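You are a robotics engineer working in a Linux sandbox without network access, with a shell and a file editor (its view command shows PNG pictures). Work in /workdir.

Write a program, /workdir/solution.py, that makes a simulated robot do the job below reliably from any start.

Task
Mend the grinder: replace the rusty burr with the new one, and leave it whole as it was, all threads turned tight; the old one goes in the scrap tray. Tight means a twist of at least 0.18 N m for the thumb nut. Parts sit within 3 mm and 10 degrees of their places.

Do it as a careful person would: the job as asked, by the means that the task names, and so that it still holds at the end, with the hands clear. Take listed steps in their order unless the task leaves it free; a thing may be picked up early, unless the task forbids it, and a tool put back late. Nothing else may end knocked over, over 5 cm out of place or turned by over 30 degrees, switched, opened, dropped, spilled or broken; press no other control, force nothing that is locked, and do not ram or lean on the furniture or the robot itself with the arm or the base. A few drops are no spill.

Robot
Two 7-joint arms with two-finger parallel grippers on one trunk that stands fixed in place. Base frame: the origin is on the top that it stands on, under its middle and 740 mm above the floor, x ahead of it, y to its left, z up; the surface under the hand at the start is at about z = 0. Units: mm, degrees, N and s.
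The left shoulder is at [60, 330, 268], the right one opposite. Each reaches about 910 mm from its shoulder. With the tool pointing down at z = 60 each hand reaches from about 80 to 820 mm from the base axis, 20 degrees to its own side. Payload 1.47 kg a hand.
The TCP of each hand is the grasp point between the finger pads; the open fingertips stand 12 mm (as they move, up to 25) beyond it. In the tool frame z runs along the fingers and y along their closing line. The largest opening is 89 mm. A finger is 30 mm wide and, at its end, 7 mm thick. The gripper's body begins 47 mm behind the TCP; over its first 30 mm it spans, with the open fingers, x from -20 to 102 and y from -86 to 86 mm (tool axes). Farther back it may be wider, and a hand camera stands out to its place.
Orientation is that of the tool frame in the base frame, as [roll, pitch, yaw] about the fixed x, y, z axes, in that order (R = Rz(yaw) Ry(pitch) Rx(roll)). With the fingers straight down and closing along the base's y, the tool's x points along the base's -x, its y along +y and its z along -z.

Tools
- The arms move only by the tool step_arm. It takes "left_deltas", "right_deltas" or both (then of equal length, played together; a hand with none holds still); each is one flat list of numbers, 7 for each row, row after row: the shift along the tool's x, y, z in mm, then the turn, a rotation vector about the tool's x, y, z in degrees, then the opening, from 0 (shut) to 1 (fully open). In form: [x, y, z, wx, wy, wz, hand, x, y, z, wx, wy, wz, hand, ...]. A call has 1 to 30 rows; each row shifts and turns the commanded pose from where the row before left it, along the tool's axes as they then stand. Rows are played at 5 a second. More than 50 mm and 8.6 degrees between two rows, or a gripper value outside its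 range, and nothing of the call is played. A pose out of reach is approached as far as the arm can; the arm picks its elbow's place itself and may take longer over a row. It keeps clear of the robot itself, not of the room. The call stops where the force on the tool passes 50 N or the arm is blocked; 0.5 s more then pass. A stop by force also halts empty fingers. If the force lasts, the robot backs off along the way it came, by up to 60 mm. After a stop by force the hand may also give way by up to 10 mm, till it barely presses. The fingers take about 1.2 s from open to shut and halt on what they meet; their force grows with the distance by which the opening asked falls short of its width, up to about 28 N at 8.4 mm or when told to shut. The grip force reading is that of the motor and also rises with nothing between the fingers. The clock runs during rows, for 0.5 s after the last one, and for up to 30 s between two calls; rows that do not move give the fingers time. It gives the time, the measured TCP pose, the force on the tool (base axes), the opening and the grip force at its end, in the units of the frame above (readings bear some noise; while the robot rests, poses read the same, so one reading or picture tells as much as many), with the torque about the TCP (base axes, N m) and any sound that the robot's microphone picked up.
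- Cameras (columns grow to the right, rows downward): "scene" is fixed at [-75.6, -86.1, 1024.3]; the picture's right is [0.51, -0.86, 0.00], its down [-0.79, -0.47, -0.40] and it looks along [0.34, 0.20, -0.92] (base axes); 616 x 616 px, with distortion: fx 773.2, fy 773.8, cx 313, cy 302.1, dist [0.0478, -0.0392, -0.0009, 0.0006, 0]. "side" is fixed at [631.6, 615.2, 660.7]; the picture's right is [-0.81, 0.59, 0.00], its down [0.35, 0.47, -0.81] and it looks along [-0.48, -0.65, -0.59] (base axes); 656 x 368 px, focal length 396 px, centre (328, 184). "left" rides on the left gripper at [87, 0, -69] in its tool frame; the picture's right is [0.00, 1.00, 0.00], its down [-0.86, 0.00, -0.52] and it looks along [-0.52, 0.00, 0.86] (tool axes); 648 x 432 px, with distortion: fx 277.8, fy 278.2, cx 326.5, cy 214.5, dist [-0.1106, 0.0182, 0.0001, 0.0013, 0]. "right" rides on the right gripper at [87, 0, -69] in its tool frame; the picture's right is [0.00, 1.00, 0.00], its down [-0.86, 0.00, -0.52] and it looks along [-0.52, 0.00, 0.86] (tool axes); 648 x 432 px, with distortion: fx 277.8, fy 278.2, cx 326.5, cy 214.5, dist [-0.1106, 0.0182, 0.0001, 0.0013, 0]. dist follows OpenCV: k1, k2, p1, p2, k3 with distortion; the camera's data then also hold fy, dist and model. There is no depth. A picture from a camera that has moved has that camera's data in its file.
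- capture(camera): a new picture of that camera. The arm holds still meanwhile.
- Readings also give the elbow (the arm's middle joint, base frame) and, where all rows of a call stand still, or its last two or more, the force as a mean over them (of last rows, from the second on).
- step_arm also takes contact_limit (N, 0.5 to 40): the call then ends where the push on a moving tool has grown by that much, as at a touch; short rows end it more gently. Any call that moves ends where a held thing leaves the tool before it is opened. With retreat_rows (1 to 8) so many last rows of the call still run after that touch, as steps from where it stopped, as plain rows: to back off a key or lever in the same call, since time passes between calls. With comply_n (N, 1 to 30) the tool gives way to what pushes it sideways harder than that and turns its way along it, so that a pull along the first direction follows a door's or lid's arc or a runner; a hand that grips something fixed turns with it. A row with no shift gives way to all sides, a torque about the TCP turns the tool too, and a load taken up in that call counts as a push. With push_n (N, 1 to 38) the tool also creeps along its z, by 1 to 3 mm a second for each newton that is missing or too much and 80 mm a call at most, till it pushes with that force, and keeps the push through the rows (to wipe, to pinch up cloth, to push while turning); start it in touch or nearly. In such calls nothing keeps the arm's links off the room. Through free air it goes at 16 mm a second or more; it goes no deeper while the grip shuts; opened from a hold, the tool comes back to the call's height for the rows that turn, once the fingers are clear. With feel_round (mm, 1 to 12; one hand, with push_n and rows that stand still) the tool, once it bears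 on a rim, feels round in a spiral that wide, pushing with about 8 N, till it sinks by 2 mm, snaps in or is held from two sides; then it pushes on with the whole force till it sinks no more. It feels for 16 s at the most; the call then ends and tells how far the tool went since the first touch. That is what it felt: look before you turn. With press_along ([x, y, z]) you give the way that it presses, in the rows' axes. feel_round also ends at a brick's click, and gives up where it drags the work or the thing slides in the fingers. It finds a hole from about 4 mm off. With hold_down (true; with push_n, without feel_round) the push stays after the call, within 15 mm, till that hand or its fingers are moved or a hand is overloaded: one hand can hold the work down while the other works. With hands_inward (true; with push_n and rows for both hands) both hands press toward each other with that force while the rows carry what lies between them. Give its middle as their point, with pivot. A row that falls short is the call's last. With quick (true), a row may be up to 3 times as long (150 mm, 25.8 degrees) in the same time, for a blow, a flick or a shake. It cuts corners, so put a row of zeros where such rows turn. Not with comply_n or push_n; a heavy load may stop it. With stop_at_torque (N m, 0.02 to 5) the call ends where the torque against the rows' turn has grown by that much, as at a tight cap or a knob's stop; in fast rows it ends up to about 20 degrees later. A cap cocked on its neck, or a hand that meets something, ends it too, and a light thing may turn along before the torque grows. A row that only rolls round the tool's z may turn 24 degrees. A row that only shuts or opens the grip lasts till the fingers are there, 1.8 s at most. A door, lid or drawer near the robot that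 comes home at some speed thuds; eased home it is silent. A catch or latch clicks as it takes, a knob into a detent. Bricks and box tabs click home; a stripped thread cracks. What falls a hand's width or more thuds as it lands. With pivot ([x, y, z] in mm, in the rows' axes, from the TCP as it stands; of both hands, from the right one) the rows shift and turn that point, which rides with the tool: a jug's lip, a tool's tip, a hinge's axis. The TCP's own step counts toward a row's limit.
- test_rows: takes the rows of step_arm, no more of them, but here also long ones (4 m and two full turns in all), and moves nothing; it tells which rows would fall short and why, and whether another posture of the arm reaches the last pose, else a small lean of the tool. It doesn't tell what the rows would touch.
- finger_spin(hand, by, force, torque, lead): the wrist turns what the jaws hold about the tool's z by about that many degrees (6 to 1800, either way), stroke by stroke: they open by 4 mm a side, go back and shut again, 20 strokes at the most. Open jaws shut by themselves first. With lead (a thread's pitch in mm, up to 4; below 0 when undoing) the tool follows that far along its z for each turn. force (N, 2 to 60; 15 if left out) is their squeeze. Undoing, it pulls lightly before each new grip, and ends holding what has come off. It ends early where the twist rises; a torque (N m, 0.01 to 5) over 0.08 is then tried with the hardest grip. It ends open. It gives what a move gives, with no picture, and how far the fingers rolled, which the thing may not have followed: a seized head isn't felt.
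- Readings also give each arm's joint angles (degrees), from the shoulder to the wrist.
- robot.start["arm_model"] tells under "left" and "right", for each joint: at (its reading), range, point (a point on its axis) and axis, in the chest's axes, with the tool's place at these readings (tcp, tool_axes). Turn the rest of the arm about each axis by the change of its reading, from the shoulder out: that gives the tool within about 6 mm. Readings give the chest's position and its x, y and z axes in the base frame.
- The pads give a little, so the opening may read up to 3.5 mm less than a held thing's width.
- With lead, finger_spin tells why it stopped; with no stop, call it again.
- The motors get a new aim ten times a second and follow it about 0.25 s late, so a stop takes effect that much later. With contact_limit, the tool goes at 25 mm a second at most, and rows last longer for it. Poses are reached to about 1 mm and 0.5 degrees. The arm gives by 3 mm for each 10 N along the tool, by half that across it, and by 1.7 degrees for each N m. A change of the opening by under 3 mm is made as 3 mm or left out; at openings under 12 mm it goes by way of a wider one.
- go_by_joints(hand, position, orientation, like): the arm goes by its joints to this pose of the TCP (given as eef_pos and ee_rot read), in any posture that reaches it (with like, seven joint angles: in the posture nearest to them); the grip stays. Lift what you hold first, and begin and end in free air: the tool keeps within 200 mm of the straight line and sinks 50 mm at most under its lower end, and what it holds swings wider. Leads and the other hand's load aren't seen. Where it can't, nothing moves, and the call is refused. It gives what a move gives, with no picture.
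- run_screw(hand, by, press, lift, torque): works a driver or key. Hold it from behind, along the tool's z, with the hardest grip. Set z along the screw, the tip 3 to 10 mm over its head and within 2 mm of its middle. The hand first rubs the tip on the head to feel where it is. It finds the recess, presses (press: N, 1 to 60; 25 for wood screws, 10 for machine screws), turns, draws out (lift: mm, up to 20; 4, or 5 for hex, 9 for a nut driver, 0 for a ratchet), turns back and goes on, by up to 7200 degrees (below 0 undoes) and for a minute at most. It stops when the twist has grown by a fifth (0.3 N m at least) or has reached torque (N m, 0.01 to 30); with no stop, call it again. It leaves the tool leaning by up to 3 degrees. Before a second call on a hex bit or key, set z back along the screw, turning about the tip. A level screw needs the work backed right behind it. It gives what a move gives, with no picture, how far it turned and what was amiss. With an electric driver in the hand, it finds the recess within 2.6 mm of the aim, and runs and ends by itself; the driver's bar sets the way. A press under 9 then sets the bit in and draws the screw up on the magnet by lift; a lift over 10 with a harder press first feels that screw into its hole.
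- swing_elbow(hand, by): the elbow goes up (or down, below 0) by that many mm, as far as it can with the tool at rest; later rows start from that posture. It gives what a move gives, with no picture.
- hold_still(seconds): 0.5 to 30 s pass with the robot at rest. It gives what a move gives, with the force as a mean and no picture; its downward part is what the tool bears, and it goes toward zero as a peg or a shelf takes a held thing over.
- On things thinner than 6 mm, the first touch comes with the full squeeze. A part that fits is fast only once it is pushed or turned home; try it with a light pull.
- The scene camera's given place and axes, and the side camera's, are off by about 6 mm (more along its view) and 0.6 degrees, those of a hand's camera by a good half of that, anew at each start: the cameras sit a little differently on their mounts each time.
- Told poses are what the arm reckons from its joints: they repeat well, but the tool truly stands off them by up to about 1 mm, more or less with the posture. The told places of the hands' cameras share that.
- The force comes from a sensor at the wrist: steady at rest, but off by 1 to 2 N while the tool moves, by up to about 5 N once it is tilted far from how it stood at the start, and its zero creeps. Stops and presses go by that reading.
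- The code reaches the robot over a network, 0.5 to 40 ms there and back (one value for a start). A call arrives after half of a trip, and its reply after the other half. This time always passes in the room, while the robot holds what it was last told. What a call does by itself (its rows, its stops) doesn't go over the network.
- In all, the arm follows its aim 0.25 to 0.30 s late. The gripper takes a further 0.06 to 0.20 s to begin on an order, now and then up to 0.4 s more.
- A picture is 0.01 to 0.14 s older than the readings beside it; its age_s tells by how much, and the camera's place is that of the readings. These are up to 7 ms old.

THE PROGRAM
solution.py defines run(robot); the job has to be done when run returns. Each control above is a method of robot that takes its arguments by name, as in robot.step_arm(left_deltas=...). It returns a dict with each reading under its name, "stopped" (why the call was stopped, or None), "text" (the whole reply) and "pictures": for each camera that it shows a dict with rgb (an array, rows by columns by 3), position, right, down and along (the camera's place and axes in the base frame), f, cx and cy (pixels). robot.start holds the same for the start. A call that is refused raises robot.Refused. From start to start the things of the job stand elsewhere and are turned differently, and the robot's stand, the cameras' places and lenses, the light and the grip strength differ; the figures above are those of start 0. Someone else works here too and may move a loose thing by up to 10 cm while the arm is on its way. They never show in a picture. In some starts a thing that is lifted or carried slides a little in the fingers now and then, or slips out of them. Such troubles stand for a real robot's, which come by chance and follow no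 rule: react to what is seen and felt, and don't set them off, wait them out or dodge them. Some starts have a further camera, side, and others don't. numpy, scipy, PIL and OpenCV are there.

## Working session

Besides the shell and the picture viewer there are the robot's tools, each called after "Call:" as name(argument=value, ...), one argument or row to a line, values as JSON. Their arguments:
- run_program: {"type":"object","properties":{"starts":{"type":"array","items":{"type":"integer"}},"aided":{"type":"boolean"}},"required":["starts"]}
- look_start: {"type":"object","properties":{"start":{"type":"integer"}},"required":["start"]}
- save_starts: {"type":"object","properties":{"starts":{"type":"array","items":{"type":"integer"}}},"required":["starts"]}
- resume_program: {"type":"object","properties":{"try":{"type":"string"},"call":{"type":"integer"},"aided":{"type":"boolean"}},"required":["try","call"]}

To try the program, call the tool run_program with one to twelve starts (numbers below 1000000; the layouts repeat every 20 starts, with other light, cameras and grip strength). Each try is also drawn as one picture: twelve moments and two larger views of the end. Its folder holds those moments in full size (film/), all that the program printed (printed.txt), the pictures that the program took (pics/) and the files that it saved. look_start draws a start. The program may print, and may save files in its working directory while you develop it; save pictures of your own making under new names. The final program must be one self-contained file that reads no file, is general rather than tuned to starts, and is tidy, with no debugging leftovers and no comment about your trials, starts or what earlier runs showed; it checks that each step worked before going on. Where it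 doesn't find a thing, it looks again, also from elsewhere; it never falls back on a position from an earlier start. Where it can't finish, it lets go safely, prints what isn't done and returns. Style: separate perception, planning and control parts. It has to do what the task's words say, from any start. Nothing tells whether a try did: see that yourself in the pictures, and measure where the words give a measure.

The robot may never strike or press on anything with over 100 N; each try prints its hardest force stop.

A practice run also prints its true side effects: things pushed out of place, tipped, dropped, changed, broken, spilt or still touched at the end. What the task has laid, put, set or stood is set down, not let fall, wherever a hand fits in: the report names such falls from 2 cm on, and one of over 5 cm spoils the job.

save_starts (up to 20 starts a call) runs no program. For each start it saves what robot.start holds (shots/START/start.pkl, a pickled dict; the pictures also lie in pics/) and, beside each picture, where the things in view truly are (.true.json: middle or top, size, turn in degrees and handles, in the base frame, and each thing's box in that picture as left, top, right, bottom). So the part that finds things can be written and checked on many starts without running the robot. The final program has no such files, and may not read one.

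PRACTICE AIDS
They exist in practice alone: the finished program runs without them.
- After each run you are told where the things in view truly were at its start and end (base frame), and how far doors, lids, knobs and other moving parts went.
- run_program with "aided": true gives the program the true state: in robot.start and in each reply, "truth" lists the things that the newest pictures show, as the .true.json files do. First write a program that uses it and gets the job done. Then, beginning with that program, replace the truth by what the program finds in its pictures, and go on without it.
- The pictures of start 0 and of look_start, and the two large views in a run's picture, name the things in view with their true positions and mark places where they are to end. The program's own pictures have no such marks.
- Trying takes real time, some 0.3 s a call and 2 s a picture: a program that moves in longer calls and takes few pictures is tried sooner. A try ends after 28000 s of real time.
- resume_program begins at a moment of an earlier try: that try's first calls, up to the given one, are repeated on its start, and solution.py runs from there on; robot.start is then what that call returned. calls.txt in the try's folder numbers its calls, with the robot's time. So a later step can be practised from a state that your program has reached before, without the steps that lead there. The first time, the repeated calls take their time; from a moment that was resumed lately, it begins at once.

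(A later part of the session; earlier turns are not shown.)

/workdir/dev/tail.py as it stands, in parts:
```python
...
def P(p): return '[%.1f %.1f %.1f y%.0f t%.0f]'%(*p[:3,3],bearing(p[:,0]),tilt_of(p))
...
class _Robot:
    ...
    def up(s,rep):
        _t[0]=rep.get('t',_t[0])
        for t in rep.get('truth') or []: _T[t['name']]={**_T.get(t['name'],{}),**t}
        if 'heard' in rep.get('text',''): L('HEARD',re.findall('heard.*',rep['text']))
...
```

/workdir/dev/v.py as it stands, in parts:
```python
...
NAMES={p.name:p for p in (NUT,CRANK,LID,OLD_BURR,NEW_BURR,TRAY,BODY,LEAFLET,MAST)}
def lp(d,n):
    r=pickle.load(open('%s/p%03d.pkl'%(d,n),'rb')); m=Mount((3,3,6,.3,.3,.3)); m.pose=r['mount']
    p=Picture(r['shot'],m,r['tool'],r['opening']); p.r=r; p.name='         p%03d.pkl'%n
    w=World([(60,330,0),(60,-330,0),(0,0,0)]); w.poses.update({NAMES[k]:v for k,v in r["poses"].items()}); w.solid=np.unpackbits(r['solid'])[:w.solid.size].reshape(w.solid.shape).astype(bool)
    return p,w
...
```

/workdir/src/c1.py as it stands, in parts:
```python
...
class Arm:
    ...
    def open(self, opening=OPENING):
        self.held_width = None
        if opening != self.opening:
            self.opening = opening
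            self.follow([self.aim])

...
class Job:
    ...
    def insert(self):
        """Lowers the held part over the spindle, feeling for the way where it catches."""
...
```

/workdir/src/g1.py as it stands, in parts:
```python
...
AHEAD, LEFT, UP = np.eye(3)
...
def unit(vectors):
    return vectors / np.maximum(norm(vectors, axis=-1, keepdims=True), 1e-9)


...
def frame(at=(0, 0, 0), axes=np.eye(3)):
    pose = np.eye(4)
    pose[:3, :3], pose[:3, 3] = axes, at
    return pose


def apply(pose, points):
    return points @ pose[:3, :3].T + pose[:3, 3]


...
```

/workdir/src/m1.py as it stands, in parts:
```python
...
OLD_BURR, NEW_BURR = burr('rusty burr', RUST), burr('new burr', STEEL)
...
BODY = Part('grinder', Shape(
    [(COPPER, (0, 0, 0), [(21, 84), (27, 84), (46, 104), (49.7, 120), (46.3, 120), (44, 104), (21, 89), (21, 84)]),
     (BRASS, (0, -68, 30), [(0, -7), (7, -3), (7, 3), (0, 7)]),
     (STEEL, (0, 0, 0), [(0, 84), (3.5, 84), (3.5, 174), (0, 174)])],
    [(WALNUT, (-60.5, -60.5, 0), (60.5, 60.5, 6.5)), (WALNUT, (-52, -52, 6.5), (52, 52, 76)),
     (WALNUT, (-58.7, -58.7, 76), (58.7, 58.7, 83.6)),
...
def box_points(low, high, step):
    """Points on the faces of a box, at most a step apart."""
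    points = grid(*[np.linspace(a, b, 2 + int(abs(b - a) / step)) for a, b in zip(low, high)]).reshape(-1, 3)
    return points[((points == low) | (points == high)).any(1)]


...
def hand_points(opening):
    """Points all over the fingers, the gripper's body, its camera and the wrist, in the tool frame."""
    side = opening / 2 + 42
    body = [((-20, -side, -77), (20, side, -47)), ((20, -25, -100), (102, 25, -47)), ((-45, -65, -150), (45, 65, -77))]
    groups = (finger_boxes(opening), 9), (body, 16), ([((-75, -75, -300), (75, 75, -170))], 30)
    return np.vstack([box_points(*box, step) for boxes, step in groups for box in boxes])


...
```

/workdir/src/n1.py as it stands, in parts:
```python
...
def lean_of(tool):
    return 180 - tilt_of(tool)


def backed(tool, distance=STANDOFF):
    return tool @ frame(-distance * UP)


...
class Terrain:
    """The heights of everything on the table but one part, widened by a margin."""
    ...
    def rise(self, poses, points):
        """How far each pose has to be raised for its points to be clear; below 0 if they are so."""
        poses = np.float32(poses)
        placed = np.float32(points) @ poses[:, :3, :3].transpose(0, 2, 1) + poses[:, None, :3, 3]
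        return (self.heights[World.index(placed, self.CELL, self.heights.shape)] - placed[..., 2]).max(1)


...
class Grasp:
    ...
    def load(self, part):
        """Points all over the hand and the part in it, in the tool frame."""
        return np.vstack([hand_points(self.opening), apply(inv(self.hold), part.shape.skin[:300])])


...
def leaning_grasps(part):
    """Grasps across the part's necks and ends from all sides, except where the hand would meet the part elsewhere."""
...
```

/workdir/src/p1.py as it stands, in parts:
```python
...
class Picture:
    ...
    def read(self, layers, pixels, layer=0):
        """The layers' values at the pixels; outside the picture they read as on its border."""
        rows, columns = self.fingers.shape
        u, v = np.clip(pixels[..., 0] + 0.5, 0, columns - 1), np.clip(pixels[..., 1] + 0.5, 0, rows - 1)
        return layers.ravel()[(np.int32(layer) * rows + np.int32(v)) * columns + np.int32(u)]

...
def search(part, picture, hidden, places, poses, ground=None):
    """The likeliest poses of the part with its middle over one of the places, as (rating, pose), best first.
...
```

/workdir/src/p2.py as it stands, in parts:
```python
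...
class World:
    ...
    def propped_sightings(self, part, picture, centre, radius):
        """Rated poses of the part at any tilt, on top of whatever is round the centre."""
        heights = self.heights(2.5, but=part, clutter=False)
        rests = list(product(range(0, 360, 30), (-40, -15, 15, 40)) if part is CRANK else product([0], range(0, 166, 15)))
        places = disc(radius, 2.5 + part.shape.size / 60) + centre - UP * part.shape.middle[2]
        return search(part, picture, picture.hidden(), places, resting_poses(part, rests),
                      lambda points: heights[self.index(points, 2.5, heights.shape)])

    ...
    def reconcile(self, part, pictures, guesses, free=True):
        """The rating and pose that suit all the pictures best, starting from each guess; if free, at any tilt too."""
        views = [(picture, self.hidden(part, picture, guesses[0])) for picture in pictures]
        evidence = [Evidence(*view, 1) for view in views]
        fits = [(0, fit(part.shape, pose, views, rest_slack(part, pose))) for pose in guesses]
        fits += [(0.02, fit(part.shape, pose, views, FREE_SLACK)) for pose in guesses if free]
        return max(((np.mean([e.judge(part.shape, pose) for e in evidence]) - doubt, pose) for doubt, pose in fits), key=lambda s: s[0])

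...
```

View /tmp/v.png

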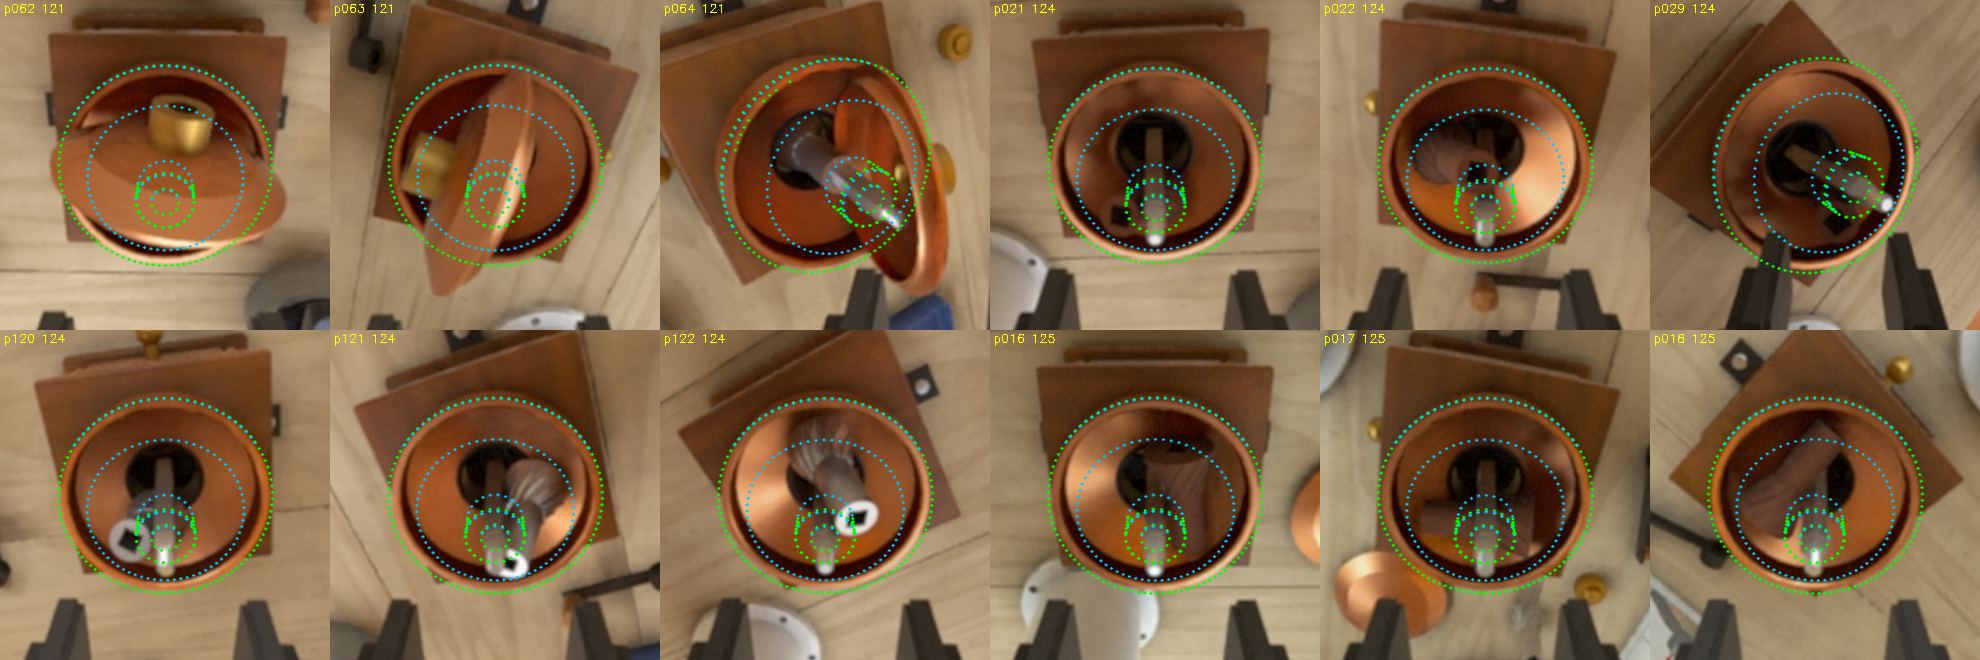

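```bash
cd /workdir; python - <<'E'
import glob,re
for f in sorted(glob.glob('/workdir/runs/0[34]*/log.txt')):
    out=[]
    for l in open(f):
        m=re.search(r'examine (.*?) \[[\d.]+ [\d.]+ (\d+\.\d) y-90 t0\] -> \(([\d.]+) \[(\S+) (\S+) (\S+) y\S+ t(\d+)',l)
        if m and float(m.group(2))>90 and m.group(3)!='0': out.append('%s %s z%.0f t%s'%(m.group(1).split()[0],m.group(3),float(m.group(6)),m.group(7)))
    if out: print(f.split('/')[3],list(dict.fromkeys(out))[:9])
E
cat > /tmp/a.py <<'E'
import sys; sys.path.insert(0,'/workdir/dev')
from v import *
Q=[]
for r,ns in (('040_start125',(16,17,18)),('040_start128',None),('037_start103',(56,57,58)),('039_start202',None)):
    d='/workdir/runs/'+r; part=NEW_BURR if '202' in r else OLD_BURR
    if ns is None:
        t=open(d+'/log.txt').read(); i=[m.start() for m in re.finditer(r'examine \w+ burr \[\S+ \S+ 9\d.\d y-90 t0\] -> \(0.5',t)][0]; ns=[int(x) for x in re.findall(r'picture (\d+)',t[:i])[-3:]]
    p,w=lp(d,ns[-1]); pics=[lp(d,n)[0] for n in ns]
    mid=w.poses[BODY][:3,3]+125*UP; poses=[q for p in pics for _,q in w.propped_sightings(part,p,mid,48)[:3]]
    rt,q=w.reconcile(part,pics,poses); w.poses[part]=q; Q.append((d,ns[-1],part.name,q))
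    c=apply(inv(q),w.poses[BODY][:3,3]+q[2,3]*UP)
    print(r,'%.2f'%rt,'true-seen',(np.array(p.r['truth'][part.name]['centre'])-apply(q,part.shape.middle)).round(1),'spindle at s=%.1f lat %.1f'%(c[2],norm(c[:2])),'z',apply(q,np.array([[0,0,0],[0,0,56.]]))[:,2].round(1))
    T=Terrain(w,0,but=part)
    for slack in (9,5):
        out=[]
        for g in leaning_grasps(part):
            if lean_of(q@g.hold)>60: continue
            for sh in (0,5,-5,10,-10):
                tool=q@g.hold@frame(sh*AHEAD); pts=hand_points(round(g.width+slack))
                out.append((T.rise([backed(tool,x) for x in (0,8,15,30,45)],pts).max(),sh,round(lean_of(tool)),g.width,apply(g.hold,np.array([sh,0,17.5])).round().tolist()))
        for wd in (17.5,56): print('  ',slack,*[('%.1f'%o[0],*o[1:]) for o in sorted(o for o in out if o[3]==wd)[:4:2]])
pickle.dump(Q,open('/workdir/tmp/hopper.pkl','wb'))
E
python /tmp/a.py
```

```text
037_start103 ['rusty 0.54 z109 t91', 'rusty 0.56 z110 t91', 'rusty 0.56 z109 t90', 'rusty 0.55 z111 t94']
037_start107 ['lid 0.69 z140 t48']
037_start147 ['lid 0.48 z143 t89', 'lid 0.49 z143 t89', 'thumb 0.13 z142 t101']
039_start103 ['rusty 0.57 z104 t49']
039_start118 ['new 0.64 z103 t49']
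039_start147 ['lid 0.53 z141 t82', 'lid 0.52 z142 t82']
039_start202 ['new 0.60 z105 t83', 'new 0.54 z111 t96', 'new 0.49 z113 t102', 'lid 0.66 z139 t48']
040_start120 ['lid 0.20 z143 t160', 'rusty 0.59 z96 t8', 'rusty 0.25 z94 t18', 'rusty 0.39 z99 t7', 'rusty 0.38 z99 t6', 'rusty 0.52 z96 t8', 'rusty 0.50 z96 t8', 'crank 0.18 z16 t151']
040_start121 ['rusty 0.56 z108 t90', 'new 0.14 z146 t113', 'lid 0.62 z140 t83', 'lid 0.53 z142 t83', 'lid 0.54 z142 t83', 'lid 0.54 z143 t83', 'lid 0.54 z142 t84', 'lid 0.53 z141 t84', 'lid 0.53 z142 t84']
040_start123 ['crank 0.15 z40 t50', 'rusty 0.76 z107 t58', 'rusty 0.66 z107 t58', 'new 0.61 z104 t49', 'new 0.60 z103 t50', 'lid 0.25 z137 t168']
040_start124 ['thumb 0.09 z138 t99', 'rusty 0.52 z99 t25', 'rusty 0.50 z98 t24', 'rusty 0.42 z100 t33', 'rusty 0.42 z101 t32', 'rusty 0.45 z100 t31', 'rusty 0.55 z98 t32', 'new 0.16 z186 t122', 'new 0.32 z102 t29']
040_start125 ['rusty 0.58 z112 t97', 'rusty 0.61 z112 t96', 'rusty 0.62 z112 t96']
040_start126 ['thumb 0.62 z131 t11', 'rusty 0.50 z97 t11', 'lid 0.54 z142 t87']
040_start128 ['thumb 0.08 z142 t97', 'rusty 0.56 z112 t96', 'rusty 0.54 z111 t95', 'rusty 0.54 z112 t94', 'rusty 0.53 z112 t94']
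040_start129 ['rusty 0.54 z98 t9', 'new 0.42 z96 t16', 'new 0.47 z96 t16', 'new 0.49 z96 t16']
040_start125 0.63 true-seen [ 0.8 -0.9 -0.5] spindle at s=24.2 lat 14.3 z [111.8 105.2]
   9 ('8.7', -5, 36, 17.5, [-2.0, -1.0, 41.0]) ('9.8', 0, 32, 17.5, [0.0, 0.0, 45.0])
   9 ('16.7', -10, 45, 56, [-7.0, -7.0, 28.0]) ('17.0', -10, 60, 56, [-9.0, -5.0, 28.0])
   5 ('9.2', -5, 36, 17.5, [-2.0, -1.0, 41.0]) ('9.7', 0, 29, 17.5, [0.0, 0.0, 45.0])
   5 ('10.0', -10, 30, 56, [-5.0, -9.0, 28.0]) ('10.0', -10, 16, 56, [-3.0, -10.0, 28.0])
040_start128 0.60 true-seen [ 0.2  0.3 -0.7] spindle at s=23.4 lat 14.9 z [113.3 104.1]
   9 ('9.4', 0, 32, 17.5, [0.0, 0.0, 45.0]) ('11.7', -10, 26, 17.5, [-5.0, -1.0, 54.0])
   9 ('17.9', -10, 44, 56, [-7.0, -7.0, 28.0]) ('18.1', -10, 30, 56, [-5.0, -9.0, 28.0])
   5 ('8.5', -5, 32, 17.5, [-1.0, -0.0, 40.0]) ('9.3', -5, 31, 17.5, [-1.0, -1.0, 50.0])
   5 ('13.1', -10, 10, 56, [0.0, -10.0, 28.0]) ('16.1', -10, 16, 56, [-3.0, -10.0, 28.0])
037_start103 0.60 true-seen [-0.7 -1.3 -1.2] spindle at s=21.1 lat 14.6 z [109.7 108.7]
   9 ('2.9', -10, 38, 17.5, [-5.0, -1.0, 37.0]) ('4.1', -10, 45, 17.5, [-6.0, -2.0, 38.0])
   9 ('11.9', -10, 44, 56, [-7.0, 7.0, 28.0]) ('12.5', -10, 59, 56, [-9.0, 5.0, 28.0])
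   5 ('2.0', -10, 39, 17.5, [-4.0, -2.0, 36.0]) ('3.1', -5, 18, 17.5, [-1.0, -0.0, 40.0])
   5 ('14.6', -10, 59, 56, [-9.0, 5.0, 28.0]) ('15.9', -10, 46, 56, [-7.0, -7.0, 28.0])
039_start202 0.59 true-seen [ 0.9  0.1 -0.3] spindle at s=23.9 lat 13.7 z [111.4 105.3]
   9 ('9.4', 0, 28, 17.5, [0.0, 0.0, 45.0]) ('9.9', -5, 42, 17.5, [-3.0, 1.0, 41.0])
   9 ('16.1', -10, 47, 56, [-7.0, 7.0, 28.0]) ('17.5', -10, 32, 56, [-5.0, 9.0, 28.0])
   5 ('6.9', -5, 28, 17.5, [-1.0, 0.0, 40.0]) ('8.4', -5, 35, 17.5, [-2.0, 1.0, 41.0])
   5 ('10.1', -10, 18, 56, [-3.0, 10.0, 28.0]) ('13.7', -10, 32, 56, [-5.0, 9.0, 28.0])
```

```bash
cd /workdir; cat > /tmp/a.py <<'E'
import sys; sys.path.insert(0,'/workdir/dev')
from v import *
d,n,name,q=pickle.load(open('tmp/hopper.pkl','rb'))[0]; p,w=lp(d,n); part=NAMES[name]; w.poses[part]=q; c=w.poses[BODY][:3,3]
def ground(P):
    r=norm(P[...,:2]-c[:2],axis=-1); return np.where(r<3.5,174,np.interp(r,[20.9,21,44,46.3,49.7,49.8,75,75.1],[70,89,104,120,120,84,84,0]))
def fingers(op,hw):
    h=op/2; bx=[((-hw,h,12),(hw,h+7.5,24.5)),((-15,h,-8),(15,h+12,12)),((-15,h,-25),(15,h+20,-8)),((-15,h,-47),(15,h+32,-25))]
    return np.vstack([box_points(*np.multiply(b,(1,s,1)),3) for b in bx for s in (1,-1)]+[box_points((-20,-h-42,-77),(20,h+42,-47),5)])
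ax=q[:3,2]; lat=unit(np.cross(UP,ax)); lat*=np.sign(lat@(q[:3,3]-c)); up=np.cross(ax,lat); up*=np.sign(up[2])
for hw in (10,14):
    pts=fingers(22.5,hw); out=[]
    for s,a,b in product(range(36,60,2),range(-10,61,5),range(-30,46,5)):
        back=math.cos(math.radians(a))*up-math.sin(math.radians(a))*lat; y=np.cross(back,ax); back=math.cos(math.radians(b))*back+math.sin(math.radians(b))*ax
        R=np.column_stack([np.cross(y,-back),y,-back])
        for depth in range(8,-8,-1):
            T=backed(frame(apply(q,s*UP),R),24.5-depth); P=apply(T,pts)
            if (ground(P)<P[:,2]).all(): out.append((depth,s,a,b)); break
    print(hw,sorted(out)[::-1][:14])
E
python /tmp/a.py; grep -n "DROPPED rusty" runs/040_start125/log.txt; awk '$2>285 && $2<288' runs/040_start125/calls.txt | head -4; grep "picture 18" runs/040_start125/log.txt
```

```text
10 [(5, 42, 25, 5), (4, 44, 25, 0), (4, 44, 25, -5), (4, 44, 20, -5), (3, 44, 30, -5), (3, 44, 20, 0), (2, 46, 25, -5), (2, 44, 15, -5), (2, 44, 10, -5), (2, 42, 20, 5), (2, 40, 20, 10), (1, 46, 30, -5), (1, 46, 20, -5), (1, 46, 20, -10)]
14 [(0, 44, 30, -5), (-2, 44, 25, -5), (-3, 44, 25, 0), (-3, 44, 20, -5), (-3, 42, 25, 10), (-3, 42, 25, 5), (-3, 42, 20, 10), (-3, 42, 20, 5), (-3, 40, 20, 20), (-4, 46, 30, -5), (-4, 44, 30, 0), (-4, 42, 25, 15), (-4, 42, 15, 5), (-4, 42, 10, 0)]
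238: 272.5 DROPPED rusty burr tray [30.  8.  0.]
229 286.5 s step_arm
230 286.5 s capture
 286.5 picture 18
```

```bash
cd /workdir; ls; wc -l src/*; cat dev/build.sh; cat dev/ed.py
```

```text
dev
log.txt
pics
runs
shots
solution.py
src
start0
tmp
  684 src/c1.py
   50 src/g0.py
   88 src/g1.py
  125 src/m1.py
  427 src/n1.py
  255 src/p1.py
  208 src/p2.py
   83 src/s0.py
  106 src/s1.py
 2026 total
cd /workdir; cat src/g1.py src/s1.py src/m1.py src/p1.py src/p2.py src/n1.py src/c1.py "$@" > solution.py; python -c "import solution" && wc -l solution.py
def sub(f,a,b,n=1):
    p='/workdir/src/'+f+'.py'; s=open(p).read(); assert s.count(a)>=1,(f,a); open(p,'w').write(s.replace(a,b) if n==0 else s.replace(a,b,n))
def cut(f,a,b,new):
    p='/workdir/src/'+f+'.py'; s=open(p).read(); i=s.index(a); j=s.index(b,i+1) if b else len(s); open(p,'w').write(s[:i]+new+s[j:])
```

```bash
cd /workdir; cat src/c1*
```

```text
# ---------------------------------------------------------------------------- control

class Mishap(Exception):
    """A step went wrong in a way that a new attempt may mend."""

    weight = 1  # how much patience it costs


class OutOfReach(Mishap):
    """The arm fell short of a pose without touching anything."""


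class Collision(Mishap):
    """The arm ran into something."""

    weight = 10


class Lost(Mishap):
    """A thing is nowhere to be seen."""

    weight = 10


class Blocked(Mishap):
    """Neither hand can get at a thing."""

    weight = 8


class Stuck(Exception):
    """The job cannot be finished."""


class Arm:
    """One arm: keeps track of its commanded pose and turns paths into rows."""

    def __init__(self, robot, side):
        self.robot, self.side = robot, side
        self.stance = Stance(robot.start['arm_model'][side]['point'][0])
        self.mount, self.calibrated = Mount((3, 3, 6, 0.3, 0.3, 0.3)), False
        self.opening, self.held_width = FULL_OPENING, None
        self.note(robot.start)
        self.aim = self.pose

    def note(self, reply):
        def reading(name):
            return np.array(reply[f'{self.side}_{name}'], float)

        self.pose = frame(reading('eef_pos'), Rotation.from_euler('xyz', reading('ee_rot'), degrees=True).as_matrix())
        self.width, self.force, self.torque = float(reading('grip_width')), reading('wrist_force'), reading('ft_torque')
        swivel, _, upper_arm, _, _, wrist, _ = reading('joint angles')
        self.contorted = max(abs(swivel), abs(upper_arm)) > 115 or wrist < 15
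        return reply

    def rows(self, path):
        rows = []
        for a, b in zip([self.aim, *path], path):
            step = inv(a) @ b
            rows += [*step[:3, 3], *Rotation.from_matrix(step[:3, :3]).as_rotvec(degrees=True), self.opening / FULL_OPENING]
        return {f'{self.side}_deltas': [round(float(value), 4) for value in rows]}

    def verdict(self, path):
        if not path:
            return Verdict.FREE
        stride = math.ceil(len(path) / 30)
        try:
            text = self.robot.test_rows(**self.rows(path[::-stride][::-1]))['text']
        except self.robot.Refused:
            return Verdict.OTHER_WAY
        if not re.search(r'\(row \d+:', text):
            return Verdict.FREE
        return Verdict.BARRED if 'no clear posture' in text else Verdict.OTHER_WAY

    def reaches(self, path):
        return self.verdict(path) is Verdict.FREE

    def follow(self, path, **limits):
        """Plays the path. Tells whether it ran to its end, rather than to one of the limits asked for."""
        for first in range(0, len(path), 30):
            piece = path[first:first + 30]
            reply = self.note(self.robot.step_arm(**self.rows(piece), **limits))
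            why = reply['stopped'] or ('out of reach' if 'out of reach' in reply['text'] else '')
            if "row's line" in why and gap(self.aim, piece[-1]) < 1.5:
                self.aim = shifted(piece[-1], UP * (self.pose[2, 3] - piece[-1][2, 3]))
            else:
                self.aim = self.pose if why or 'push_n' in limits else piece[-1]
            if self.held_width and (self.width < self.held_width - 5 or 'left the tool' in why):
                self.held_width = None
                raise Mishap('it slipped from the fingers')
            if why and 'asked' not in why and 'push_n' not in limits:
                raise Collision('the arm ran into something') if reply['stopped'] else OutOfReach('the arm fell short')
            if why:
                return False
        return True

    def line(self, goal, shift=45.0, **limits):
        return self.follow(between(self.aim, goal, shift), **limits)

    def level(self, height, shift=45.0, **limits):
        return self.line(shifted(self.aim, UP * (height - self.aim[2, 3])), shift, **limits)

    def settle(self, goal):
        """Brings the measured pose to the goal, in free air."""
        for _ in range(3):
            if gap(self.pose, goal) < 0.5 and alike(self.pose, goal, 1.6, 0.8):
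                break
            self.aim = self.pose
            self.line(goal)
        self.aim = goal

    def roll(self, angle, rise=0.0, step=24.0, **limits):
        """Turns about the tool's z: clockwise from above for angles over 0."""
        count = math.ceil(abs(angle) / step - 1e-6)
        return self.follow([shifted(self.aim @ frame(axes=turn(UP, angle * k / count)), UP * rise * k / count)
                            for k in range(1, count + 1)], **limits)

    def draw_back(self, distance, direction=None):
        """Draws the open hand back, or in that direction, as far as it can; it turns first where that helps."""
        by = distance * (-self.aim[:3, 2] if direction is None else direction)
        starts = [self.aim @ frame(axes=turn(UP, angle)) for angle in (0, 15, -15, 40, -40)]
        paths = [between(self.aim, start) + between(start, shifted(start, by), 15) for start in starts]
        with suppress(OutOfReach):
            self.follow(next(filter(self.reaches, paths), paths[0]))

    def rise_to(self, height):
        if self.aim[2, 3] < height:
            self.draw_back(height - self.aim[2, 3], UP)

    def press(self, force, feel):
        self.follow([self.aim] * 2, push_n=force, feel_round=feel)

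    def open(self, opening=OPENING):
        self.held_width = None
        if opening != self.opening:
            self.opening = opening
            self.follow([self.aim])

    def close(self, width, rough=False):
        self.opening = 0
        self.follow([self.aim])
        if not (2 if rough else width - 4.5) < self.width < width + 5:
            raise Mishap(f'the fingers closed to {self.width:.0f} mm instead of {width:.0f}')
        self.held_width = self.width

    def picture(self):
        shot = self.robot.capture(camera=self.side)['pictures'][self.side]
        return Picture(shot, self.mount, self.pose, self.width)

    def go_aside(self, idle):
        """Goes high up on its own side; an idle arm also turns its shoulder away from the work."""
        goal = self.stance.twisted(np.array([370, 560 * self.stance.side, 400.0]), 0)
        like = [85, -45, -70, 100, -40, 110, 0] if idle else [-36, -10, 0, 100, 0, 100, 0]
        try:
            self.note(self.robot.go_by_joints(hand=self.side, position=goal[:3, 3].tolist(), like=like,
                                              orientation=[180, 0, float(wrap(yaw_of(goal) + 180))]))
        except self.robot.Refused:
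            return False
        self.aim = goal if gap(self.pose, goal) < 5 else self.pose
        return gap(self.pose, goal) < 30


class Job:
    TIGHT = 0.3  # N m, with a margin for the torque sensor
    SURE = 0.46  # the rating from which several views are believed

    def __init__(self, robot):
        self.arm, self.idle = Arm(robot, 'right'), Arm(robot, 'left')
        self.robot, self.world = robot, World([self.arm.stance.shoulder, self.idle.stance.shoulder, 0 * UP])
        self.main = self.arm  # the other one only fetches what is out of its reach
        self.scene_mount = Mount((6, 6, 10, 0.6, 0.6, 0.6))
        self.held = None  # the part in the fingers and its grasp
        self.last_seen, self.doubts, self.failures = {}, [], []

    @property
    def planner(self):
        return Planner(self.world, self.arm.stance, self.arm.verdict, self.main.stance, self.failures)

    # ---- looking

    def scene(self):
        return Picture(self.robot.capture(camera='scene')['pictures']['scene'], self.scene_mount)

    def go_to(self, goals):
        """Takes the empty hand to the first of the poses that it can reach. Tells whether there is one."""
        for goal in goals:
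            path = self.planner.route(self.arm.aim, goal)
            with suppress(OutOfReach):
                if path is not None:
                    return self.arm.follow(path)
        return False

    def park(self, idle=False):
        """Takes the empty hand high up and to its own side, which also brings the arm into a plain posture."""
        arm = self.arm
        arm.open()
        if not self.go_to([arm.stance.aloft(400, 0), arm.stance.aloft(450, 40)]):
            arm.rise_to(400)
        return arm.pose[2, 3] > 320 and arm.go_aside(idle)

    def travel(self, goals):
        """Goes to one of the poses, if need be by way of the arm's plain posture."""
        if not self.arm.contorted and self.go_to(goals):
            return True
        self.park()
        return self.go_to(goals)

    def look_at(self, point, height, count=1):
        """Pictures of the point from as many sides."""
        pictures, earlier = [], []
        for _ in range(count):
            if self.travel(self.planner.viewpoints(self.arm.aim, point, height, earlier)[:12]):
                earlier.append(self.arm.aim)
                pictures.append(self.arm.picture())
        return pictures

    def survey(self):
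        """Pictures of the whole table: from high above several parts of it, and by the scene camera."""
        stance = self.arm.stance
        for radius, inward, twist in ((430, 50, 0), (560, 72, 0), (430, 50, 120), (430, 20, -120), (380, -10, 0)):
            if self.travel([stance.aloft(radius, inward, twist), stance.aloft(radius, inward, twist / 2)]):
                picture = self.arm.picture()
                self.world.carve(picture)
                yield picture
        yield self.scene()

    def get_ready(self):
        world, arms = self.world, (self.arm, self.idle)
        if not all([arm.go_aside(idle=arm is self.idle) for arm in arms[::-1]]):
            self.idle.go_aside(idle=True)
        self.arm.open()
        scene = self.scene()
        world.carve(scene)
        self.find_grinder(scene)
        if min(arms, key=lambda arm: abs(arm.stance.radius(world.poses[BODY][:3, 3]) - 450)) is not self.arm:
            self.swap_arms()
        self.main = self.arm
        pictures = [scene, *islice(self.survey(), 1), *self.calibrate()]
        fit(world.grinder().shape, world.poses[BODY], [(scene, scene.hidden())], [0.01] * 6, 20, self.scene_mount)
        leaflet = find_leaflet([(picture, picture.hidden(world.things())) for picture in pictures])
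        if leaflet is not None:
            world.poses[LEAFLET] = leaflet
        for part in (TRAY, NEW_BURR):
            rating, pose = world.agreed(part, pictures)
            if rating > self.SURE:
                world.poses[part] = pose
        for picture in pictures[1:]:
            world.carve(picture)

    def find_grinder(self, scene):
        whole = grinder_with(COVER)
        places = grid(np.arange(60, 640, 8), np.arange(-560, 560, 8), [0]).reshape(-1, 3)
        for picture in chain([scene], self.survey()):
            for rating, pose in search(whole, picture, picture.hidden(), places, resting_poses(whole))[:1]:
                if rating > 0.45:
                    self.world.poses[BODY] = pose
                    self.world.poses.update({part: self.world.seat(part) for part in (OLD_BURR, *COVER)})
                    self.world.carve(picture)
                    return
        raise Stuck('the grinder is not to be seen')

    def calibrate(self):
        """Finds the hand camera's true mount, and the grinder's exact pose, from views all round it."""
        world, whole = self.world, self.world.grinder()
        self.arm.calibrated = True
        pictures = self.look_at(world.poses[BODY][:3, 3] + 100 * UP, 150, 4)
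        if len(pictures) < 2:
            raise Mishap('the hand cannot get above the grinder')
        views, pose = [(picture, picture.hidden()) for picture in pictures], world.poses[BODY]
        first = self.arm is self.main
        if first:
            places = disc(56, 4)
            found = [sighting for view in views[:2] for sighting in search(whole, *view, places, [pose])]
            pose = max(found + [(0, pose)], key=lambda s: s[0])[1]
        for start in (10, 3):
            pose = fit(whole.shape, pose, views, np.array([10, 10, 0.01, 0.01, 0.01, 5]) * (1 if first else 0.05), start, self.arm.mount)
        if np.mean([Evidence(*view, 1).judge(whole.shape, pose) for view in views]) < 0.4:
            raise Mishap('the grinder does not look as expected from close by')
        if first:
            world.place_grinder(pose)
        return pictures

    def swap_arms(self):
        if not self.park(idle=True):
            raise Blocked('the arm cannot make way for the other')
        self.arm, self.idle = self.idle, self.arm
        self.arm.go_aside(idle=False)
        self.arm.open()

    def examine(self, part, guess):
        """Looks closely at a guess from several sides. Gives the rating and pose that suit those pictures best."""
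        world, middle, best = self.world, apply(guess, part.shape.middle), (0, guess)
        pictures = self.look_at(middle, 70 + part.shape.size / 2, 3)
        for picture in pictures:
            world.carve(picture)
        for sightings, doubt in ((world.sightings, 0), (world.propped_sightings, 0.05)):
            poses = [pose for picture in pictures for _, pose in sightings(part, picture, middle, 48)[:3]]
            if poses:
                rating, pose = world.reconcile(part, pictures, poses)
                best = max(best, (rating - doubt, pose), key=lambda s: s[0])
            if best[0] > 0.55:
                break
        world.review(pictures, but=part)
        rating, pose = best
        if not part.period and tilt_of(pose) < 10:
            pose = frame(pose[:3, 3], turn(UP, bearing(self.last_seen[part][:, 0])))
        return rating, pose

    def guesses(self, part, point, close_ups):
        """Poses that the part may have: clear sightings nearby, the grinder's top, clear ones anywhere, faint ones."""
        faint, top = [], shifted(self.world.poses[BODY], UP * (125 - part.shape.middle[2]))
        for pictures, radius, others in ((close_ups, 250, [top] if part.seat else []), (self.survey(), 600, [])):
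            for picture in pictures:
                found = self.world.sightings(part, picture, point, radius)[:2]
                yield from (pose for rating, pose in found if rating > 0.45)
                faint += found
            yield from others
        yield from (pose for _, pose in sorted(faint, key=lambda s: -s[0])[:6])

    def finds(self, part):
        """Rated poses of the part: on the spindle if it was lost there, then wherever something is like it."""
        near = self.last_seen.get(part, self.world.poses[BODY])
        point, over_grinder = near[:3, 3] * (1, 1, 0), gap(near, self.world.poses[BODY]) < 60
        close_ups = self.look_at(point + 100 * over_grinder * UP, 260 - 100 * over_grinder)
        for picture in close_ups if over_grinder and part.seat else ():
            rating, pose = self.world.sighting_on_spindle(part, picture)
            yield (rating + 0.04 if rating > 0.42 else min(rating + 0.2, self.SURE)), pose
        tried = []
        for guess in self.guesses(part, point, close_ups):
            if all(gap(guess, other) > 30 for other in tried):
                tried.append(guess)
                yield self.examine(part, guess)

    def find(self, part):
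        """Notes the part's pose. Failing a sure find, the best doubtful one is believed, but only once."""
        best = 0.34, None
        for rating, pose in self.finds(part):
            if rating > self.SURE:
                self.world.locate(part, pose)
                return
            if rating > best[0] and not any(part is other and gap(pose, at) < 10 for other, at in self.doubts):
                best = rating, pose
        if best[1] is None:
            raise Lost('it is not to be seen')
        self.world.locate(part, best[1])
        self.doubts.append((part, best[1]))

    def forget(self, part, near=None):
        pose = self.world.poses.pop(part, None)
        if near is not None or pose is not None:
            self.last_seen[part] = pose if near is None else near

    # ---- taking and putting

    def pick(self, part, plan):
        """Looks at the part from the standoff, again if it is still moving, and grasps it."""
        world, arm, grasp = self.world, self.arm, plan.grasp
        arm.follow(plan.route[:-2])
        if not arm.follow(plan.route[-2:], contact_limit=12):
            raise Mishap('the hand met something')
        arm.open(grasp.opening)
        if not world.on_spindle(world.poses[part]):
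            picture = arm.picture()
            believed, pose = world.poses[part], world.confirm(part, picture)
            world.follow_moves(picture, but=part)
            if pose is None:
                raise Mishap('it is not where it was')
            world.poses[part] = pose
            if gap(pose, believed) > 4 or not same_pose(part, pose, believed, 8, 8) or not alike(pose, believed, 45, 10):
                return False
        tool = world.poses[part] @ grasp.hold
        if not arm.line(backed(tool, 30), contact_limit=10):
            raise Mishap('the hand met something')
        arm.settle(backed(tool, 30))
        if not arm.line(tool, 5, contact_limit=6) and arm.pose[2, 3] > tool[2, 3] + 5:
            raise Mishap('the fingers met something')
        arm.close(grasp.width, grasp.rough)
        off = (inv(tool) @ arm.pose)[:3, 3] * (1, 0, 1)  # the fingers centre the part between them
        self.held = part, replace(grasp, hold=grasp.hold @ frame(off))
        return True

    def held_pose(self):
        return self.arm.pose @ inv(self.held[1].hold)

    def lift_off_grinder(self):
        rise = SPINDLE_TIP + 12 - self.held_pose()[2, 3]
        if rise > 0 and not self.arm.level(self.arm.aim[2, 3] + rise, 8, contact_limit=20):
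            raise Mishap('it catches in the grinder')

    def carry(self, goal):
        part, grasp = self.held
        self.arm.follow(self.planner.way_out(part, grasp, self.arm.aim), contact_limit=10)
        delivery = self.planner.delivery(part, grasp, goal, self.arm.aim)
        if delivery is None:
            raise Mishap('there is no way to its place')
        self.arm.follow(delivery[0])
        return delivery[1]

    def let_go(self, target, retreat=STANDOFF):
        part, grasp = self.held
        self.arm.open(grasp.opening)
        self.held, self.world.poses[part] = None, target @ inv(grasp.hold)
        self.arm.draw_back(retreat)
        self.arm.open()

    def lower(self, goal):
        """Carries the held part to its goal and lowers it till it touches down. Gives the tool's pose there."""
        (part, grasp), arm, world = self.held, self.arm, self.world
        for _ in range(5):
            target = self.carry(goal)
            world.poses[part] = self.held_pose()
            if world.follow_moves(arm.picture(), but=part):
                continue
            if arm.level(target[2, 3] + 14, 15, contact_limit=5):
                arm.level(target[2, 3] - 8, 2.5, contact_limit=3)
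                return target
            if grasp.rough:
                return target
            if goal == 'aside':
                world.block(world.poses[part][:3, 3])
            arm.level(target[2, 3] + LOOSE_HEIGHT)
        raise Mishap('its place is not free')

    def set_down(self, goal):
        part, world = self.held[0], self.world
        self.let_go(self.lower(goal))
        world.poses[part] = settled(part, world.poses[part], TRAY_FLOOR * (goal == 'tray'))
        picture = self.arm.picture()
        pose = world.confirm(part, picture)
        if pose is None or not same_pose(part, pose, world.poses[part], 15, 25):
            raise Mishap('it did not stay where it was set down')
        world.poses[part] = pose
        world.follow_moves(picture, but=part)

    def insert(self):
        """Lowers the held part over the spindle, feeling for the way where it catches."""
        (part, grasp), arm = self.held, self.arm
        target = self.carry('seat')
        arm.settle(arm.aim)
        for attempt in range(5):
            arm.level(target[2, 3] - 6, 4, contact_limit=5)
            if arm.pose[2, 3] < target[2, 3] + 5.5:
                break
            if attempt % 2 and part.period:
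                arm.follow([arm.aim @ frame(axes=turn(UP, a)) for a in (4, 8, 12, 4, -4, -8, -12, -4, 0)], push_n=4)
            else:
                arm.press(5, 3 + attempt / 2)
        else:
            self.lift_off_grinder()
            self.set_down('aside')
            raise Mishap('it did not go home')
        self.let_go(target, 250 - target[2, 3])
        self.world.poses[part] = self.world.seat(part)
        if part in COVER:
            rating, pose = self.world.sighting_on_spindle(part, arm.picture())
            if rating < 0.33 or pose[2, 3] > part.seat + 7:
                raise Mishap('it does not look seated')

    # ---- the thumb nut

    def stroke(self):
        """The twists between which the hand can turn above the spindle."""
        arm = self.arm
        at, limits = self.world.seat(NUT)[:3, 3] + NUT.grip * UP, []
        now = arm.stance.twist(arm.aim)
        for sign in (-1, 1):
            ends = [t for t in range(150 * sign, round(now), -10 * sign)
                    if arm.reaches([arm.stance.twisted(at, w) for w in np.linspace(now, t + 12 * sign, 24)])][:1]
            limits.append(ends[0] if ends else now)
        span = (limits[1] - limits[0]) // 45 * 45
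        if span < 45:
            raise Stuck('the wrist has no room to turn the nut')
        return limits[0], limits[0] + span

    def turn_to(self, twist):
        """Turns the hand about the spindle, and centres it there."""
        arm = self.arm
        arm.roll(arm.stance.twist(arm.aim) - twist)
        arm.settle(arm.stance.twisted(np.array([*self.world.poses[BODY][:2, 3], arm.aim[2, 3]]), twist))

    def on_thread(self):
        """Pulls lightly at the held nut."""
        height, force = self.arm.aim[2, 3], self.arm.force[2]
        self.arm.level(height + 4)
        caught = self.arm.force[2] < force - 3.5
        if caught:
            self.arm.level(height)
        return caught

    def unscrew(self):
        arm, (low, high) = self.arm, self.stroke()
        for _ in range(int(4000 / (high - low))):
            arm.open(NUT.width + 12)
            self.turn_to(low)
            arm.close(NUT.width)
            arm.roll(low - high, rise=(high - low) / 360 * PITCH)
            if not self.on_thread() and arm.level(arm.aim[2, 3] + 10, 3, contact_limit=7):
                return
        raise Stuck('the thumb nut does not come off')

    def start_thread(self, low, high):
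        """Feels the nut onto the spindle's tip and turns it till the thread has caught."""
        arm = self.arm
        for _ in range(4):
            self.turn_to(high)
            arm.level(SPINDLE_TIP + 4 + NUT.grip, 4, contact_limit=4)
            arm.press(6, 5)
            arm.level(arm.aim[2, 3] - 0.3)
            arm.roll(high - low, rise=(low - high) / 360 * PITCH, stop_at_torque=0.25)
            if self.on_thread():
                return
            arm.level(SPINDLE_TIP + 12 + NUT.grip)
        self.set_down('aside')
        raise Mishap('its thread did not catch')

    def tighten(self, low, zero):
        """One stroke, in small steps wherever the nut resists. Tells whether it is tight."""
        arm, careful = self.arm, 0
        while (room := arm.stance.twist(arm.aim) - low) > 3:
            if careful:
                arm.roll(3)
            elif arm.roll(room, rise=-room / 360 * PITCH, step=12, stop_at_torque=0.15):
                return False
            else:
                careful = 8
            twist = arm.torque[2] - zero
            if twist >= self.TIGHT:
                return True
            careful = 8 if twist > 0.1 else careful - 1
        return False

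    def screw_on(self):
        arm, target = self.arm, self.carry('seat')
        low, high = self.stroke()
        self.start_thread(low, high)
        for _ in range(int(4000 / (high - low))):
            arm.open(NUT.width + 12)
            arm.level(target[2, 3] + 1)
            self.turn_to(high)
            zero = arm.torque[2]
            arm.close(NUT.width)
            if self.tighten(low, zero):
                break
        else:
            self.let_go(target, 60)
            raise Stuck('the thumb nut does not get tight')
        self.let_go(target, 60)
        self.world.poses[NUT] = self.world.seat(NUT)

    # ---- the job

    def arrived(self, part, goal):
        pose = self.world.poses[part]
        return {'aside': not self.world.over_grinder(part, pose), 'tray': self.world.in_tray(part, pose), 'seat': False}[goal]

    def plan(self, part, goal):
        """A plan from where the hand is, or else from the arm's plain posture; None if there is none."""
        plan = None if self.arm.contorted else self.planner.plan(part, goal, self.arm.aim)
        if plan is None:
            self.park()
            plan = self.planner.plan(part, goal, self.arm.aim)
        return plan

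    def carry_out(self, part, plan):
        """Tells whether the part was taken to the plan's goal, rather than seen to call for a new plan."""
        if not self.pick(part, plan):
            return False
        if part is NUT and self.world.on_spindle(self.world.poses[part]):
            self.unscrew()
        if self.world.over_grinder(part, self.world.poses[part]):
            self.lift_off_grinder()
        if plan.goal != 'seat':
            self.set_down(plan.goal)
        elif part is NUT:
            self.screw_on()
        else:
            self.insert()
        return True

    def attempt(self, part, goal):
        """Takes one step towards getting the part to its goal. Tells whether it is there."""
        for thing in (part, TRAY) if goal == 'tray' else (part,):
            if thing not in self.world.poses:
                self.find(thing)
        if self.arrived(part, goal):
            return True
        helping = self.arm is not self.main
        if not self.arm.calibrated:
            self.calibrate()
        plan = self.plan(part, 'aside' if helping else goal)
        if plan is None:
            self.swap_arms()
            if helping:
                raise Blocked('neither hand can get at it')
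            return False
        self.failures.append(self.world.poses[part] @ plan.grasp.hold)
        done = self.carry_out(part, plan)
        self.failures.pop()
        if done and helping:
            self.swap_arms()
        return done and (plan.goal == 'seat' or self.arrived(part, goal))

    def free_hand(self):
        """Sets down what is still held, opens the fingers and draws them clear."""
        arm = self.arm
        if arm.held_width and not self.world.in_hopper(self.held_pose()):
            with suppress(Mishap):
                self.set_down('aside')
                return
        if arm.held_width:
            with suppress(Mishap):
                arm.level(FINGERTIP, 4, contact_limit=4)
        if self.held:
            self.forget(self.held[0], near=self.held_pose())
        self.held = None
        with suppress(Mishap):
            arm.open(min(FULL_OPENING, arm.opening or round(arm.width) + 12))
            arm.draw_back(STANDOFF)
            arm.open()

    def bring(self, part, goal):
        if self.arm is not self.main:
            self.swap_arms()
        patience = 30
        while patience > 0:
            try:
                if self.attempt(part, goal):
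                    return
                patience -= 1
            except Mishap as mishap:
                if isinstance(mishap, Lost) and goal == 'aside':
                    return  # it is off the grinder, and is sought again when it is needed
                print(f'{part.name}: {mishap}')
                patience -= mishap.weight
                if not self.held and not isinstance(mishap, OutOfReach):
                    self.forget(part)
                self.free_hand()
                if isinstance(mishap, OutOfReach):
                    with suppress(Mishap):
                        self.park()
        raise Stuck(f'the {part.name} cannot be brought to its place')

    def check_tray(self):
        """Makes sure that the rusty burr is still in the tray."""
        for picture in self.look_at(self.world.poses[TRAY][:3, 3], 170):
            self.world.follow_moves(picture, but=None)
            for part in (TRAY, OLD_BURR):
                pose = self.world.confirm(part, picture)
                if pose is None:
                    self.forget(part)
                else:
                    self.world.poses[part] = pose
        self.bring(OLD_BURR, 'tray')

    def steps(self):
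        return ([(f'take the {part.name} off', part, 'aside') for part in COVER[::-1]]
                + [('put the rusty burr in the scrap tray', OLD_BURR, 'tray')]
                + [(f'fit the {part.name}', part, 'seat') for part in (NEW_BURR, *COVER)])

    def run(self):
        steps = self.steps()
        try:
            self.get_ready()
            while steps:
                self.bring(*steps[0][1:])
                steps.pop(0)
            self.check_tray()
            print('Done: the new burr is in, the thumb nut is tight and the rusty burr is in the scrap tray.')
        except (Stuck, Mishap, self.robot.Refused) as trouble:
            print(f'Stopped: {trouble}. Not done: {"; ".join(step[0] for step in steps)}.')
        self.withdraw()

    def withdraw(self):
        try:
            self.free_hand()
            self.arm.rise_to(330)
        except (Mishap, self.robot.Refused) as trouble:
            print(f'The hand could not be drawn clear: {trouble}.')


def run(robot):
    Job(robot).run()
```

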